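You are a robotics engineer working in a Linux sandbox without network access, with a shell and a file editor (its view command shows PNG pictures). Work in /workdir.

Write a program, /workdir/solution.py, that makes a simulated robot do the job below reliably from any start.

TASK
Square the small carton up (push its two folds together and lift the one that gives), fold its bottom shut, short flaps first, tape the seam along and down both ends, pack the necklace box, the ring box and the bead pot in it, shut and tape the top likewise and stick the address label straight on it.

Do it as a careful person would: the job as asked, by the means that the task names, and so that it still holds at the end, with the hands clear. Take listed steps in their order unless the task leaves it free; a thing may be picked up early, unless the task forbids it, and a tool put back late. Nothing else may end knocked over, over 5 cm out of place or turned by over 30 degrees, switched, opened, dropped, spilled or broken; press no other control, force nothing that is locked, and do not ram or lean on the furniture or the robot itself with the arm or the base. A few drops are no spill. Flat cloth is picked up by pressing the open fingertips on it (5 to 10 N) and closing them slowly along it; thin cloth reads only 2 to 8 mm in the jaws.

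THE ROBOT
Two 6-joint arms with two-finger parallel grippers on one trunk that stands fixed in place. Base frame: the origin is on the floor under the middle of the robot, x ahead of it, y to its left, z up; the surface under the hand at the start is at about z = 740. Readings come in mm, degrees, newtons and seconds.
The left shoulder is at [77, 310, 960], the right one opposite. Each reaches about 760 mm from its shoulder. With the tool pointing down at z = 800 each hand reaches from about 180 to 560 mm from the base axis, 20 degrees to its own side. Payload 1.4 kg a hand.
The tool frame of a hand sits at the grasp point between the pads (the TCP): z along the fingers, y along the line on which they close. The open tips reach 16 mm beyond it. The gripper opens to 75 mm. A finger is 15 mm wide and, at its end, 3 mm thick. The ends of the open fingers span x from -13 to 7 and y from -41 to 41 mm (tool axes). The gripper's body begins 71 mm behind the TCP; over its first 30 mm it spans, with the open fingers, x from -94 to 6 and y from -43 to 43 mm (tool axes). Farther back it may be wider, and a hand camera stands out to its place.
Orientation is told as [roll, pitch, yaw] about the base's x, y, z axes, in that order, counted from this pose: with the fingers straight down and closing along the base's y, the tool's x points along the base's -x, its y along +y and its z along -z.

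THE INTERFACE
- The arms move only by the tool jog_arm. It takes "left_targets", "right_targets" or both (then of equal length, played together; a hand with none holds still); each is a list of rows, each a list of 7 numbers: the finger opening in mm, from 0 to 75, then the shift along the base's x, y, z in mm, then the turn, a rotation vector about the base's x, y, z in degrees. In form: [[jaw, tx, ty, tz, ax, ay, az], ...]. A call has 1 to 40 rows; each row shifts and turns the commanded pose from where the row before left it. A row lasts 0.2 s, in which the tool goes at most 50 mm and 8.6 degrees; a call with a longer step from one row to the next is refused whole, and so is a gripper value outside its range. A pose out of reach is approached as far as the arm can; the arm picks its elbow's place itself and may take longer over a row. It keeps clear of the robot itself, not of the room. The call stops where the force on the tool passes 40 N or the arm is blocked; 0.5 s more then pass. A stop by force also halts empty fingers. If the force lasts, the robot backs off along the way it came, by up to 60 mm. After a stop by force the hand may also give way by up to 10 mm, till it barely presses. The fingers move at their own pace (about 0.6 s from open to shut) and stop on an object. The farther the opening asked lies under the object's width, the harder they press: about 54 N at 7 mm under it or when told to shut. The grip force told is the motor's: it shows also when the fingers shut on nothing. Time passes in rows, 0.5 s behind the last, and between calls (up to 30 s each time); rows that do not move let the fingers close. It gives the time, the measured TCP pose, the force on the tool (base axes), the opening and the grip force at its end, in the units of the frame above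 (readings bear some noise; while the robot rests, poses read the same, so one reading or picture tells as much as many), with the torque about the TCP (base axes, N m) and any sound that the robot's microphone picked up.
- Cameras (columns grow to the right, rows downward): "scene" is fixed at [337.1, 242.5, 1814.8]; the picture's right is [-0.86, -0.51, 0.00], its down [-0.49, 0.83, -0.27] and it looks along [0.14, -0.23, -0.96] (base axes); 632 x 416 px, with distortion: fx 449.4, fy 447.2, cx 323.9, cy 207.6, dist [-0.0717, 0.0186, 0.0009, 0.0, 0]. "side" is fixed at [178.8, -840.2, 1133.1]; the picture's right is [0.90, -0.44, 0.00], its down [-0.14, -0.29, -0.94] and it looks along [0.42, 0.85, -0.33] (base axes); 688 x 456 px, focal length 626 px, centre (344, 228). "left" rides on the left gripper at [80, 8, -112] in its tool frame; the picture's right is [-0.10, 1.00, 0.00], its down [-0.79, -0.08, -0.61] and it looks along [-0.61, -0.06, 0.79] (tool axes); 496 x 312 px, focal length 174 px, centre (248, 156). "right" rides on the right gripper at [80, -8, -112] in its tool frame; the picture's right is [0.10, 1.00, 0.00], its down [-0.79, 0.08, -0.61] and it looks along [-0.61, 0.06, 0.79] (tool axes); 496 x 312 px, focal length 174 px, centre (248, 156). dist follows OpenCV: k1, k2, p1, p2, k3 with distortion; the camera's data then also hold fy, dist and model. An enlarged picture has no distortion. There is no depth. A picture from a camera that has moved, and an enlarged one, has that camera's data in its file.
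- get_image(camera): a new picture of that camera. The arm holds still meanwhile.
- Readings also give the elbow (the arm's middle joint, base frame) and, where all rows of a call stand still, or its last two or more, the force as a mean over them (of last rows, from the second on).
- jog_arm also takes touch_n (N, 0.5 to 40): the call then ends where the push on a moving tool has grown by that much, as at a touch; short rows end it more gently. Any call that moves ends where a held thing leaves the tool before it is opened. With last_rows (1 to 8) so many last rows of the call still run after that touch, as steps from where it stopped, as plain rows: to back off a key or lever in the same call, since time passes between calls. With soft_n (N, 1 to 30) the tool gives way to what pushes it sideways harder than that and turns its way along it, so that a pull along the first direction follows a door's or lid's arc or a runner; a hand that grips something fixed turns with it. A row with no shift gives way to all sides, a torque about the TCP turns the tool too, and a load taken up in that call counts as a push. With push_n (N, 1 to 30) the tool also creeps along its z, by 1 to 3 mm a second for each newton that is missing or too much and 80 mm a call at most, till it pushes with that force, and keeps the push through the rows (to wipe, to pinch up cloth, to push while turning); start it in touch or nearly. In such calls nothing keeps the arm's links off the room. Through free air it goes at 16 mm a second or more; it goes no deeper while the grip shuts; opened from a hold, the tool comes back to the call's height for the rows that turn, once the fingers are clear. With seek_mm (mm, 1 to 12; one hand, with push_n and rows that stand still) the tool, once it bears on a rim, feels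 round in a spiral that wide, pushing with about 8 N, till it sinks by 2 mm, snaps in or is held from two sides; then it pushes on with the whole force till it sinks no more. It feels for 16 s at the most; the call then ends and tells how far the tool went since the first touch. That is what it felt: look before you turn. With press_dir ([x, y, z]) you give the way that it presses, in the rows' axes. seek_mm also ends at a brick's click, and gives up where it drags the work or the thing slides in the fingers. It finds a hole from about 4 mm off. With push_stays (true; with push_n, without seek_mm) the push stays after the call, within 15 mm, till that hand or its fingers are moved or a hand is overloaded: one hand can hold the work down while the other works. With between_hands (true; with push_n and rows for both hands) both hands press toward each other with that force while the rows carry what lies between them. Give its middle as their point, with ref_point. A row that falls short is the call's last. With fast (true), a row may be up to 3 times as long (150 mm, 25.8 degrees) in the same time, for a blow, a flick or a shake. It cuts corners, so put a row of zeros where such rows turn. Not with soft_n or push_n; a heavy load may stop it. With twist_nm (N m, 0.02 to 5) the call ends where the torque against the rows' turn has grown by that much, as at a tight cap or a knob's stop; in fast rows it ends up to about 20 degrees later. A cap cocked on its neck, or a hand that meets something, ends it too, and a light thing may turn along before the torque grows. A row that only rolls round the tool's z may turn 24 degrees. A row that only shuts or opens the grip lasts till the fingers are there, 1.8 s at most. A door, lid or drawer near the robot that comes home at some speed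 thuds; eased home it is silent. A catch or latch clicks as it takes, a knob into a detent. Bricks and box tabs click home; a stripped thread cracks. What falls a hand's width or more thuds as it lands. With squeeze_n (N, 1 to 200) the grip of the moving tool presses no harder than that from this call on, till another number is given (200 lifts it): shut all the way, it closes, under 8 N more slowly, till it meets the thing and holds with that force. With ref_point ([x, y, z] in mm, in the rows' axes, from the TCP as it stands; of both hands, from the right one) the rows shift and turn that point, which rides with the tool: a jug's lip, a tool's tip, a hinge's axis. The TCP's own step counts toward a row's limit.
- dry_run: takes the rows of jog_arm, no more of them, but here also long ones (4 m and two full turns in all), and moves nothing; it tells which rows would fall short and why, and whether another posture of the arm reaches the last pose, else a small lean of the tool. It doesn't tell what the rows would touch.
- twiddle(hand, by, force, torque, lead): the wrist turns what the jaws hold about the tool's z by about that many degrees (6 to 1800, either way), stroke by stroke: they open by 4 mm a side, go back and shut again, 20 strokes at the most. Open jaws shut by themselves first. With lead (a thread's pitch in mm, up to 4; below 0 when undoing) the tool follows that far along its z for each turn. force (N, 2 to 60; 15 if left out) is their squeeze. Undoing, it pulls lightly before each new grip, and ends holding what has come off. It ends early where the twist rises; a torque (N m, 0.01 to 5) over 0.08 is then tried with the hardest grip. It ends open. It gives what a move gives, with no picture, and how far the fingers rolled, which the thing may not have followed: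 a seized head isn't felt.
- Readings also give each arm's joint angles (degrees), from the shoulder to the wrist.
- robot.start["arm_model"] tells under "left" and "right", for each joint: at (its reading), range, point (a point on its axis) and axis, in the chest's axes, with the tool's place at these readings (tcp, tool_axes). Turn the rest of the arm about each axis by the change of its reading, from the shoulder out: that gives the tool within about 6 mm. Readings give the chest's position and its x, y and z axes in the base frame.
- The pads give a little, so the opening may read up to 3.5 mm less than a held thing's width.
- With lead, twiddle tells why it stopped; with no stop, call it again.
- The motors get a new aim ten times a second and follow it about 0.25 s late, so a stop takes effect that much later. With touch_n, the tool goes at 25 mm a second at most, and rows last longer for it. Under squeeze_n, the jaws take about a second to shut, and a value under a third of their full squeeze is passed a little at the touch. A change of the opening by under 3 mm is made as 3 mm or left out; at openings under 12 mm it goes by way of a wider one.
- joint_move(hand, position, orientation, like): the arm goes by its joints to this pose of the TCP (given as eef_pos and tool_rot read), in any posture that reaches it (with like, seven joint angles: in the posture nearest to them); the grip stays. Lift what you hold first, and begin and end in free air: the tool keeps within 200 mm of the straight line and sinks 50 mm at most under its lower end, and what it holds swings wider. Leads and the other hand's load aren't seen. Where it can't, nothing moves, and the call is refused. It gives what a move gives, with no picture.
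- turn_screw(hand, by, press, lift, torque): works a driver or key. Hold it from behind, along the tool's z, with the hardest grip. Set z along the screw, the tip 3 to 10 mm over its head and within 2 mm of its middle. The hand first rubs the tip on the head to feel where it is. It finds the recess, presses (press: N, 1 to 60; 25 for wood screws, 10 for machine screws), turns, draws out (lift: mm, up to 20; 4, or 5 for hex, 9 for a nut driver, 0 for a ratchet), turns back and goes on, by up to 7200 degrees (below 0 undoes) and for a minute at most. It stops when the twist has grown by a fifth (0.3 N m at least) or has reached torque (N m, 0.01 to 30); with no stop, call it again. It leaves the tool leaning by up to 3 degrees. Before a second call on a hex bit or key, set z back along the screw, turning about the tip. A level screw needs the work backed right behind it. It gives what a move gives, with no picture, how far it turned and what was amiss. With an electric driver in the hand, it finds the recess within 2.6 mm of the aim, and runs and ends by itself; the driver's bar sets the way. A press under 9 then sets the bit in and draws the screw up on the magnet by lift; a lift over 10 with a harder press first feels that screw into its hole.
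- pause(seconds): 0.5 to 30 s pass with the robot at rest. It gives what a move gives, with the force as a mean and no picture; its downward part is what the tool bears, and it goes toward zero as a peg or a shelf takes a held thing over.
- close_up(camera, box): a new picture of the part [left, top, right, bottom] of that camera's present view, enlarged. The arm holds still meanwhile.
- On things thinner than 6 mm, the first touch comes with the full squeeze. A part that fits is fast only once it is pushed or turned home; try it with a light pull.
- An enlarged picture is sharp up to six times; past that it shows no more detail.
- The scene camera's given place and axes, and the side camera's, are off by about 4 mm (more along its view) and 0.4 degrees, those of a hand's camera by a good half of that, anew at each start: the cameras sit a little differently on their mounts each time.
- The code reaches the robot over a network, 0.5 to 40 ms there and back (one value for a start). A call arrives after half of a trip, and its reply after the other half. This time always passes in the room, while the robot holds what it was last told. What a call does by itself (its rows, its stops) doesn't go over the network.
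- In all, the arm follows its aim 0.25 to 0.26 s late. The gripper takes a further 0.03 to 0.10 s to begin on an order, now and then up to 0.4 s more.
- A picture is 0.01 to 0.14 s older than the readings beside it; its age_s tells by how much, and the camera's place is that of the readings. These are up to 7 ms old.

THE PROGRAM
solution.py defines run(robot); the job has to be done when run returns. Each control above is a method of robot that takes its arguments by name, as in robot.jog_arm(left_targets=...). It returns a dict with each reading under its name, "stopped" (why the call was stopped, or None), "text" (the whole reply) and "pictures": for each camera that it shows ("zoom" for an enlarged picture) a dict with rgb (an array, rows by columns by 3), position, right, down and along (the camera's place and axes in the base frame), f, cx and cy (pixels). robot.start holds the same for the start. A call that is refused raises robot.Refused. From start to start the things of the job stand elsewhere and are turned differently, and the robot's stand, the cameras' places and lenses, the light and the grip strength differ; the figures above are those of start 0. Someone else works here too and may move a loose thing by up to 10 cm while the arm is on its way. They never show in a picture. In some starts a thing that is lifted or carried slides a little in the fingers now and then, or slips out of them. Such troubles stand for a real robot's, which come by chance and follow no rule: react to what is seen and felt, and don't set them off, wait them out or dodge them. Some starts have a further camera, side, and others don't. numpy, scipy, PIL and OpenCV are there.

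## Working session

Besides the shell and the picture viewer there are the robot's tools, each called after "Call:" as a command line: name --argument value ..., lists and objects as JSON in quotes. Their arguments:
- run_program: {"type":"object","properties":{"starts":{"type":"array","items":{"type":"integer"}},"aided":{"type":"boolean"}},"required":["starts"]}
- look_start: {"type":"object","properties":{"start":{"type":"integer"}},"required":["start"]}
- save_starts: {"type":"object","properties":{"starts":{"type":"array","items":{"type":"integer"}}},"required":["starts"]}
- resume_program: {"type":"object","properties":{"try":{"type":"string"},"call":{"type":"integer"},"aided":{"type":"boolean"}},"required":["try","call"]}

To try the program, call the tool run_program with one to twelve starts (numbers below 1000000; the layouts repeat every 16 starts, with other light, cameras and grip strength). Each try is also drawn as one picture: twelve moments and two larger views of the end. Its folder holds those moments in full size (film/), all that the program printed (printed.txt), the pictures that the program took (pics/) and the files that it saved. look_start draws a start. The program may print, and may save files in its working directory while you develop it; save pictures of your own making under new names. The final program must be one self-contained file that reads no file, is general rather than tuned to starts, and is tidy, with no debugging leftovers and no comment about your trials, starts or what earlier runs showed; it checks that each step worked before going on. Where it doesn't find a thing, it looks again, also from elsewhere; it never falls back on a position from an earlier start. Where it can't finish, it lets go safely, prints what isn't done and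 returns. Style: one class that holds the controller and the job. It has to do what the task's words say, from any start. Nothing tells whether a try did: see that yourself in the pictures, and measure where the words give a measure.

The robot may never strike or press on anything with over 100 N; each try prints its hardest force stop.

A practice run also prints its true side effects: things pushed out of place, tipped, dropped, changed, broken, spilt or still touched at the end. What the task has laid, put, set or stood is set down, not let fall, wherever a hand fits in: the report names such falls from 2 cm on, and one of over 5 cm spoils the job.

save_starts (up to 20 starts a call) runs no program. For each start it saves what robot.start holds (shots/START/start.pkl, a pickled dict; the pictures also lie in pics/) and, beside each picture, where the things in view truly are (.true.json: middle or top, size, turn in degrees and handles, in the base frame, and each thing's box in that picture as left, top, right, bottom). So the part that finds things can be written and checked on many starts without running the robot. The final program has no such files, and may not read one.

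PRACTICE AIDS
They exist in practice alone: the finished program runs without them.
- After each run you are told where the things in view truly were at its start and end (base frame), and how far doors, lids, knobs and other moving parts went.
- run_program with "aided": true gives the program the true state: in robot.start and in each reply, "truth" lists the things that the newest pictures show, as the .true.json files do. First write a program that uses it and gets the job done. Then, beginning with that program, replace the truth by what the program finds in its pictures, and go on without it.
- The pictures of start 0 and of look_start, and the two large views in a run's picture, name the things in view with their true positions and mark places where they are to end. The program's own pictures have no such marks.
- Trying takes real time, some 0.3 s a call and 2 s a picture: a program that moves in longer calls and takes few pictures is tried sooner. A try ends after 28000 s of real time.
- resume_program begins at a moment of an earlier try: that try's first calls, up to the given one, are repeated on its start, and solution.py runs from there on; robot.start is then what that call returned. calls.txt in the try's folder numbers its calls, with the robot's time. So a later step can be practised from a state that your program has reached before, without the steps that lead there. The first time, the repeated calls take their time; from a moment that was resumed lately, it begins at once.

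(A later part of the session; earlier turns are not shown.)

View /workdir/view/a.png

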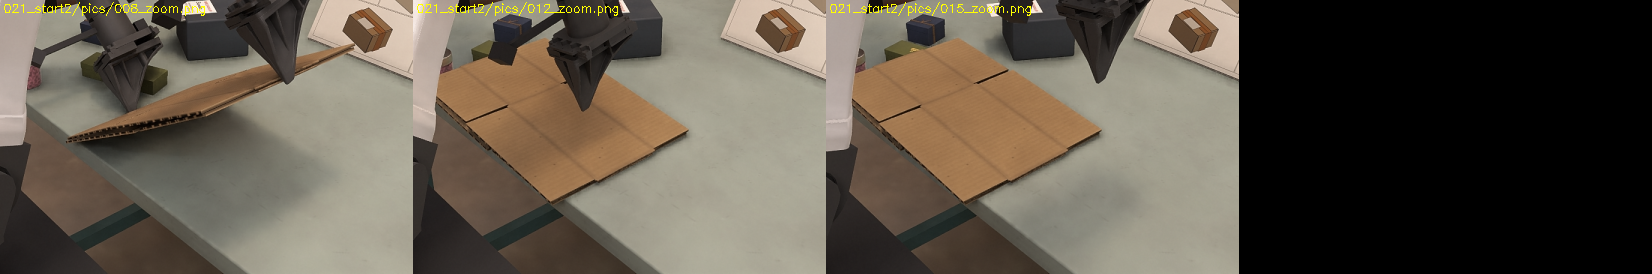

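```bash
cd /workdir && ls && cat src/00_head.py src/10_motion.py src/90_dev.py
```

```text
__pycache__
ck
dev
last.sh
log.txt
mk.sh
pics
pics.sh
runs
shots
solution.py
src
start0
tools
view
import re
from collections import namedtuple

import cv2
import numpy as np
from scipy.spatial.transform import Rotation

# Units are mm, degrees and newtons, in the robot's base frame.
X, Y, Z = np.eye(3)
NONE = np.zeros(3)
DOWN = np.diag([-1.0, 1.0, -1.0])           # tool axes with the fingers straight down
TIP = np.array([0.0, 0.0, 16.0])            # the fingertips in the tool's frame
SIDE = {"left": 1, "right": -1}

# The arms: link lengths, joint ranges and joint stiffness (N m / rad).
UPPER, FORE, LINK = 264.0, np.hypot(245, 60), 74.0
BEND = np.degrees(np.arctan2(60, 245))
HAND = np.array([44.0, 0.0, 166.3])
RANGE = np.array([[-148, 173], [-88, 118], [2, 175], [-88, 88], [2, 178], [-118, 118]], float)
STIFF = np.array([80.0, 80.0, 80.0, 10.0, 10.0, 10.0])

# Where a hand is wanted: TCP, tool axes, opening, and the force and the torque about the TCP that it exerts.
Way = namedtuple("Way", "p R jaw force torque")


class Trouble(Exception):
    """A step has failed."""


def vec(*values):
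    return np.array(values, float)


def unit(v):
    return v / np.linalg.norm(v)


def sin(degrees):
    return np.sin(np.radians(degrees))


def cos(degrees):
    return np.cos(np.radians(degrees))


def heading(v):
    return np.degrees(np.arctan2(v[1], v[0]))


def turn(axis, degrees=1.0):
    """The matrix of a turn about an axis, or of a rotation vector in degrees."""
    return cv2.Rodrigues(np.radians(np.asarray(axis, float) * degrees))[0]


def turn_vector(R):
    return np.degrees(Rotation.from_matrix(R).as_rotvec())


def axes(z, x):
    """Tool axes with the fingers along z and the camera's side towards x."""
    z = unit(z)
    x = unit(x - z * (x @ z))
    return np.column_stack([x, np.cross(z, x), z])


def joints_for(hand, p, R):
    """The joint angles for a tool pose, and how far inside the arm's reach it is (below 0: outside)."""
    side = SIDE[hand]
    wrist = p - R @ HAND - vec(60, 300 * side, 960)
    swing = heading(wrist)
    local = turn(Z, -swing) @ R
    pitch = np.degrees(np.arctan2(-local[2, 2], local[0, 2]))
    yaw = np.degrees(np.arcsin(np.clip(local[1, 2], -1, 1)))
    rest = (turn(Y, pitch) @ turn(Z, yaw)).T @ local
    roll = np.degrees(np.arctan2(rest[2, 1], rest[1, 1]))
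    out, up = np.hypot(*wrist[:2]) - 20 - LINK * cos(pitch), wrist[2] + LINK * sin(pitch)
    span = np.hypot(out, up)
    elbow = np.degrees(np.arccos(np.clip((span ** 2 - UPPER ** 2 - FORE ** 2) / (2 * UPPER * FORE), -1, 1)))
    shoulder = np.degrees(np.arctan2(out, up) - np.arctan2(FORE * sin(elbow), UPPER + FORE * cos(elbow)))
    q = vec(-side * swing, shoulder, elbow + BEND, pitch - (shoulder + elbow + BEND - 90), 90 + side * yaw, -side * roll)
    return q, min((q - RANGE[:, 0]).min(), (RANGE[:, 1] - q).min(), (UPPER + FORE - span) / 2)


def chain(hand, q):
    """Points on the six joints' axes, those axes, the TCP and the tool axes at some joint angles."""
    side = SIDE[hand]
    base, R1 = vec(60, 300 * side, 960), turn(Z, -side * q[0])
    shoulder = base + R1 @ vec(20, 0, 0)
    elbow = shoulder + R1 @ turn(Y, q[1]) @ vec(0, 0, UPPER)
    R3 = R1 @ turn(Y, q[1] + q[2] - 90)
    fourth = elbow + R3 @ vec(245, 0, 60)
    R4 = R3 @ turn(Y, q[3])
    wrist = fourth + R4 @ vec(LINK, 0, 0)
    R = R4 @ turn(Z, side * (q[4] - 90)) @ turn(X, -side * q[5]) @ turn(Y, 90)
    points = np.array([base, shoulder, elbow, fourth, wrist, wrist])
    hinges = np.array([-side * Z, R1[:, 1], R1[:, 1], R1[:, 1], side * R4[:, 2], -side * R[:, 2]])
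    return points, hinges, wrist + R @ HAND, R


def command_for(hand, way):
    """The pose to ask of the soft arm so that it comes to lie, and to push, as the way says."""
    q, _ = joints_for(hand, way.p, way.R)
    points, hinges, p, _ = chain(hand, q)
    torques = np.cross(hinges, p - points) @ way.force / 1000 + hinges @ way.torque
    q = np.clip(q + np.degrees(torques / STIFF), RANGE[:, 0] + 1.5, RANGE[:, 1] - 1.5)
    q[2] = max(q[2], BEND + 6)
    return chain(hand, q)[2:]


def touch(point, R, jaw=0.0, push=NONE, at=TIP):
    """The way that brings the tool's point `at` to a point and pushes there."""
    lever = R @ at
    return Way(point - lever, R, jaw, np.asarray(push, float), np.cross(lever, push) / 1000)


def between(a, b, share):
    R = turn(turn_vector(b.R @ a.R.T), share) @ a.R
    return Way(a.p + (b.p - a.p) * share, R, b.jaw, a.force + (b.force - a.force) * share,
               a.torque + (b.torque - a.torque) * share)


class Packer:
    def __init__(self, robot):
        self.robot = robot
        self.read = dict(robot.start)
        self.asked, self.way = {}, {}
        for hand in SIDE:
            self.take_over(hand, min(75.0, self.read[hand + "_width"]))

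    # ---------------------------------------------------------------- moving

    def call(self, name, **arguments):
        reply = getattr(self.robot, name)(**arguments)
        self.read.update(reply)
        return reply

    def pose(self, hand):
        turned = Rotation.from_euler("xyz", self.read[hand + "_tool_rot"], degrees=True).as_matrix()
        return np.array(self.read[hand + "_eef_pos"], float), turned @ DOWN

    def tip(self, hand):
        p, R = self.pose(hand)
        return p + R @ TIP

    def take_over(self, hand, jaw):
        """Go on from where the hand is, as the robot does after a stop."""
        self.asked[hand] = self.pose(hand)
        self.way[hand] = Way(*self.pose(hand), jaw, NONE, NONE)

    def move(self, left=None, right=None, speed=200.0, spin=40.0, rest=0, **options):
        """Take the hands through their ways together, on straight lines. False if they were stopped."""
        plans = {hand: [ways] if isinstance(ways, Way) else list(ways)
                 for hand, ways in (("left", left), ("right", right)) if ways is not None}
        stations = {hand: [(self.way[hand], self.asked[hand])] for hand in plans}
        for k in range(max(map(len, plans.values()))):
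            legs = {hand: (stations[hand][-1][0], plans[hand][min(k, len(plans[hand]) - 1)]) for hand in plans}
            count = max(max(np.linalg.norm(b.p - a.p) / (0.2 * speed), np.linalg.norm(b.force - a.force) / 3,
                            np.linalg.norm(turn_vector(b.R @ a.R.T)) / (0.2 * spin)) for a, b in legs.values())
            count = max(1, int(np.ceil(count - 1e-6)))
            for step in range(1, count + 1):
                self.add_station(stations, {hand: between(*legs[hand], step / count) for hand in plans})
        for _ in range(rest):
            for line in stations.values():
                line.append(line[-1])
        total = len(stations[next(iter(plans))]) - 1
        return all(self.play({hand: line[first:first + 41] for hand, line in stations.items()}, options)
                   for first in range(0, total, 40))

    @staticmethod
    def add_station(stations, ways):
        """Append one step for each hand, cut into as many rows as the robot's limits ask for."""
        goals = {hand: command_for(hand, way) for hand, way in ways.items()}
        starts = {hand: stations[hand][-1][1] for hand in ways}
        steps = {hand: (goals[hand][0] - starts[hand][0], turn_vector(goals[hand][1] @ starts[hand][1].T)) for hand in ways}
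        count = int(max(max(np.linalg.norm(shift) / 49, np.linalg.norm(twist) / 8.5) for shift, twist in steps.values())) + 1
        for hand, (shift, twist) in steps.items():
            p, R = starts[hand]
            stations[hand] += [(ways[hand], (p + shift * k / count, turn(twist, k / count) @ R)) for k in range(1, count + 1)]

    def play(self, stations, options):
        rows = {hand + "_targets": [[float(way.jaw), *map(float, p - p0), *map(float, turn_vector(R @ R0.T))]
                                    for (_, (p0, R0)), (way, (p, R)) in zip(line, line[1:])]
                for hand, line in stations.items()}
        reply = self.call("jog_arm", **rows, **options)
        short = re.search(r"out of reach[^\n]*?row (\d+)", reply["text"])
        for hand, line in stations.items():
            self.way[hand], self.asked[hand] = line[min(int(short.group(1)), len(line) - 1) if short else -1]
            if reply["stopped"]:
                self.take_over(hand, self.way[hand].jaw)
        return not reply["stopped"] and not short

    def swing(self, hand, goal):
        """The ways to a goal along which every joint turns evenly."""
        start = self.way[hand]
        q0, q1 = joints_for(hand, start.p, start.R)[0], joints_for(hand, goal.p, goal.R)[0]
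        count = int(np.abs(q1 - q0).max() / 12) + 1
        ways = []
        for share in np.arange(1, count + 1) / count:
            p, R = chain(hand, q0 + (q1 - q0) * share)[2:]
            ways.append(between(start, goal, share)._replace(p=p, R=R))
        return ways

    def shifted(self, hand, by, **changes):
        return self.way[hand]._replace(p=self.way[hand].p + by, **changes)

    def slack(self, hand):
        """The hand's present way without its push."""
        return self.way[hand]._replace(force=NONE, torque=NONE)


# ======================================================================== development only
import os, pickle, json
np.set_printoptions(precision=1, suppress=True, linewidth=170)
_log = open('log.txt', 'w')
def log(*a): print(*a, file=_log, flush=True)
class Dev(Packer):
    def __init__(self, robot):
        self.n = 0; self.truth = {}; self.cams = dict(robot.start.get('pictures') or {})
        super().__init__(robot); self.note(robot.start)
    def note(self, r):
        for t in r.get('truth') or []: self.truth[t['name']] = dict(t, n=self.n)
    def call(self, name, **kw):
        self.n += 1; r = super().call(name, **kw); self.note(r)
        if name == 'get_image': self.cams[kw['camera']] = r['pictures'][kw['camera']]
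        if name == 'jog_arm':
            for l in r['text'].split('\n'):
                if l and not l.startswith(('time_s', 'left_', 'right_', 'chest', 'truth', 'stops so far')) and 'joints allow' not in l: log(f'   !#{self.n}', l[:230])
        return r
    def move(self, left=None, right=None, **kw):
        for h, ws in (('left', left), ('right', right)):
            for w in ([] if ws is None else [ws] if isinstance(ws, Way) else ws):
                q, sl = joints_for(h, w.p, w.R)
                if sl < 1.5: log(f'   IK#{self.n+1}', h, w.p, q, round(sl, 1))
        return super().move(left, right, **kw)
    def show(self, tag='', hands=SIDE):
        for h in hands:
            p, R = self.pose(h); w = self.way[h]
            log(f"#{self.n} {tag} {h[0]} tip={self.tip(h)} err={p+R@TIP-w.p-w.R@TIP} dr={np.linalg.norm(turn_vector(R@w.R.T)):.1f} F={-np.array(self.read[h+'_ft_force'])} want={w.force} w={self.read[h+'_width']}")
    def pic(self, cam): return self.call('get_image', camera=cam)['pictures'][cam]
    def peek(self, cam, P, size):
        if cam not in self.cams: self.pic(cam)
        c = self.cams[cam]; d = P - c['position']; z = d @ c['along']; u = c['cx'] + c['f'] * (d @ c['right']) / z; v = c['cy'] + c['f'] * (d @ c['down']) / z
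        k = c['f'] * size / 2 / z; H, W = c['rgb'].shape[:2]
        return self.call('close_up', camera=cam, box=[int(max(0, u - k * W / H)), int(max(0, v - k)), int(min(W, u + k * W / H)), int(min(H, v + k))])['pictures']['zoom']
    def ang(self):
        T = self.truth; g = lambda n: T.get('small carton ' + n, {}).get('now'); c = T.get('small carton', {})
        return f"c={c.get('centre')} yaw={c.get('yaw')} tilt={c.get('tilt')} wall={g('left wall')} bot(lrfb)={[g(x+' bottom flap') for x in ('left','right','front','back')]} top={[g(x+' top flap') for x in ('left','right','front','back')]}"
    def save(self, name, **kw):
        pickle.dump(({k: v for k, v in self.__dict__.items() if k != 'robot'}, kw), open(f'/workdir/ck/{name}.pkl', 'wb')); log('CHECKPOINT', name, os.path.basename(os.getcwd()), self.n)
    def restore(self, name):
        d, kw = pickle.load(open(f'/workdir/ck/{name}.pkl', 'rb')); self.__dict__.update(d); return kw
    def true_frame(self):
        """centre of the wall ring, seam direction (left wall to right wall), direction to the top flaps"""
        T = {k[13:]: np.array(t['centre']) for k, t in self.truth.items() if k.startswith('small carton') and 'centre' in t and t['n'] == self.n}
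        P = {k[13:]: np.array(t['pivot']) for k, t in self.truth.items() if k.endswith('flap') and t['n'] == self.n}
        M = {'': (0, 0, -68.5), 'back wall': (0, 0, 68.5), 'left wall': (-98.5, 0, 0), 'right wall': (98.5, 0, 0)}
        a = [M[k] for k in M if k in T]; b = [T[k] for k in M if k in T]
        for k, p in P.items():
            s, e, _ = k.split(); m = M['' if s == 'front' else s + ' wall']; a.append((m[0], (47 if s in ('left', 'right') else 50.5) * (1 if e == 'top' else -1), m[2])); b.append(p)
        a, b = np.array(a, float), np.array(b, float); R = Rotation.align_vectors(b - b.mean(0), a - a.mean(0))[0].as_matrix()
        return b.mean(0) - R @ a.mean(0), R[:, 0], R[:, 1]
```

```bash
cd /workdir && cat dev/t0.py dev/e10.py mk.sh pics.sh last.sh; ls runs; ls runs/021*; cat runs/021*/log.txt | head -80
```

```text
def square(c):
    t=c.truth['small carton']; o=vec(*t['centre'][:2],740); Q=turn(Z,t['yaw']+90); ex=-Q@Y
    RL=lambda lean:Q@turn(Y,-5)@turn(X,-lean)@DOWN; RR=lambda over:Q@turn(Y,-15)@turn(X,2-over)@DOWN
    a=o-ex*115; b=o+ex*255
    c.move(touch(a+Z*100,RL(35)),touch(b+Z*100,RR(0)))
    c.move([touch(a+Z*12,RL(35)),touch(a,RL(35),push=-5*Z)],[touch(b+Z*12,RR(0)),touch(b,RR(0),push=-2*Z)],speed=80)
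    a=o-ex*101+Z; b=o+ex*243
    c.move(touch(a,RL(35),push=ex*8-Z*5),touch(b,RR(0),push=-ex*8-Z),speed=25)
    d=ex*343+Z*14; u=unit(d)
    c.move([touch(a,RL(35),push=u*F-Z*(6+F*.1)) for F in (12,25)],[touch(a+d,RR(0),push=-u*F+Z*.4) for F in (12,25)],speed=30,rest=2)
    def arc(th,F,V=0):
        d=ex*(204+140*cos(th))+Z*(140*sin(th)-3); u=unit(d)
        return touch(a,RL(np.interp(th,[60,105],[35,48])),push=u*F-Z*6),touch(a+d,RR(min(th,100)*.1),push=-u*F-Z*V)
    c.move(*zip(*[arc(*w) for w in ((12,20),(18,14),(25,9),(40,5),(60,3),(80,2),(95,2,1),(110,2,2))]),speed=60)
    c.peek('side',o+ex*50+Z*50,350); log('110',c.ang()); c.show()
    c.move([c.slack('left'),touch(a-ex*90+Z*70,RL(48)),touch(a-ex*190+Z*150,RL(35))])
    c.move(right=[arc(*w)[1] for w in ((125,1,3),(137,1,3),(149,1,3))],speed=60,rest=2)
    c.peek('side',o+ex*50+Z*50,350); log('149',c.ang()); c.show()
    c.move(right=[arc(*w)[1] for w in ((135,0),(120,0),(100,0),(80,0))],speed=80); c.move(right=c.shifted('right',ex*30+Z*40))
    c.peek('side',o+ex*50+Z*50,350); log('free',c.ang())
def flip(c,o,ex,h0,h1,goal,sense=1):
    """turn by 90 about the seam; sense 1: the top goes away from the robot"""
    f=np.cross(Z,ex); ax=-ex
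    def ways(a,centre,gap,F):
        p=45+a if sense>0 else 135-a
        z=cos(45)*(turn(ax,p)@f)+sin(45)*ex
        RR=turn(ax,-20)@turn(f,-38)@np.column_stack([-f,ax,-Z])
        return touch(centre-ex*(101+gap),axes(z,-ex),60,ex*F,at=vec(-6,0,16)),touch(centre+ex*(101+gap),RR,0,-ex*F)
    c0=vec(*o[:2],740+h0); c1=vec(*goal[:2],740+h1); top=740+np.hypot(h0,h1)+14
    L,R=ways(0,c0+Z*100,40,0); c.move(c.swing('left',L),c.swing('right',R))
    c.move(*zip(ways(0,c0,25,0),ways(0,c0,8,0)),speed=120); c.move(*ways(0,c0,0,8),speed=30,rest=1); c.show('held'); c.peek('side',c0,400)
    def at(a):
        p=c0+(c1-c0)*a/90; p[2]=740+h0*cos(a)+h1*sin(a)+16; return ways(a,p,0,8)
    c.move(*zip(*[at(a) for a in (0,15,30,45)]),speed=100); c.show('45'); c.peek('side',c0,400); log(c.ang())
    c.move(*zip(*[at(a) for a in (60,75,90)]),speed=100); c.show('90'); c.peek('side',c0,400); log(c.ang())
    c.move(*ways(90,c1-Z*4,0,8),speed=40); c.move(*zip(ways(90,c1,0,0),ways(90,c1,30,0),ways(90,c1+Z*140,50,0)),speed=120); c.peek('side',c0,400); log('set',c.ang())
def run(robot):
    c=Dev(robot); square(c); c.pic('scene'); o,ex,up=c.true_frame(); log(o,ex.round(2).tolist(),up.round(2).tolist()); c.save('sq2')
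    ex=unit(ex*vec(1,1,0)); flip(c,o,ex,70,122,vec(450,-140,0)); c.pic('scene'); c.save('up2')
#!/bin/bash
cd /workdir; cat src/[0-8]*.py src/90_dev.py "$@" > solution.py; python3 -m py_compile solution.py
#!/bin/bash
# pics.sh cols scale [grep pattern] [run]
cd /workdir; R=${4:-$(./last.sh)}; python3 tools/mont.py view/a.png $1 $2 $(ls $R/pics/*.png | grep -v /000_ | grep -E "${3:-.}")
#!/bin/bash
ls -d /workdir/runs/* | sort -V | tail -1
002_start3
003_start4
004_start4
005_start13
006_start15
007_start2
008_start2
009_start2
010_start2
011_start13
012_start2
013_start2
014_start2
015_start15
016_start15
017_start15
018_start15
019_start2
020_start2
021_start2
calls.txt
film
film.png
log.txt
pics
printed.txt
solution.py
110 c=[446.0, -86.0, 792.0] yaw=-90.0 tilt=30 wall=2.1 bot(lrfb)=[0.0, -0.0, 0.0, 0.0] top=[0.0, -0.0, 0.0, 0.0]
#6  l tip=[439.7   0.6 746. ] err=[ 1.7 21.6  5. ] dr=2.3 F=[  2.1 -13.5 -11.6] want=[ 0.  -1.5 -4.7] w=0.0
#6  r tip=[ 442.3 -286.9  909.5] err=[   4.3 -109.8   39.9] dr=22.7 F=[  0.8  22.1 -13. ] want=[ 0.   1.5 -3.3] w=0.0
   !#7 heard: thud
149 c=[438.0, 60.0, 763.0] yaw=-90.0 tilt=6 wall=2.0 bot(lrfb)=[0.3, 0.5, -0.3, -1.2] top=[0.2, 0.4, 0.0, -0.1]
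#9  l tip=[435.8 167.4 890.7] err=[-2.2 -1.6 -0.3] dr=0.3 F=[-0.8 -0.4  0.5] want=[0. 0. 0.] w=0.0
#9  r tip=[ 431.1 -102.   800.9] err=[-6.9  3.  -9.3] dr=1.9 F=[ 0.2  1.4 -0.1] want=[ 0.   0.8 -3.6] w=0.0
free c=[438.0, 60.0, 763.0] yaw=-90.0 tilt=6 wall=2.0 bot(lrfb)=[0.3, 0.5, -0.3, -1.2] top=[0.2, 0.4, -0.2, -0.1]
[437.4  -7.  766.7] [0.1, -0.88, -0.46] [0.98, 0.01, 0.19]
```

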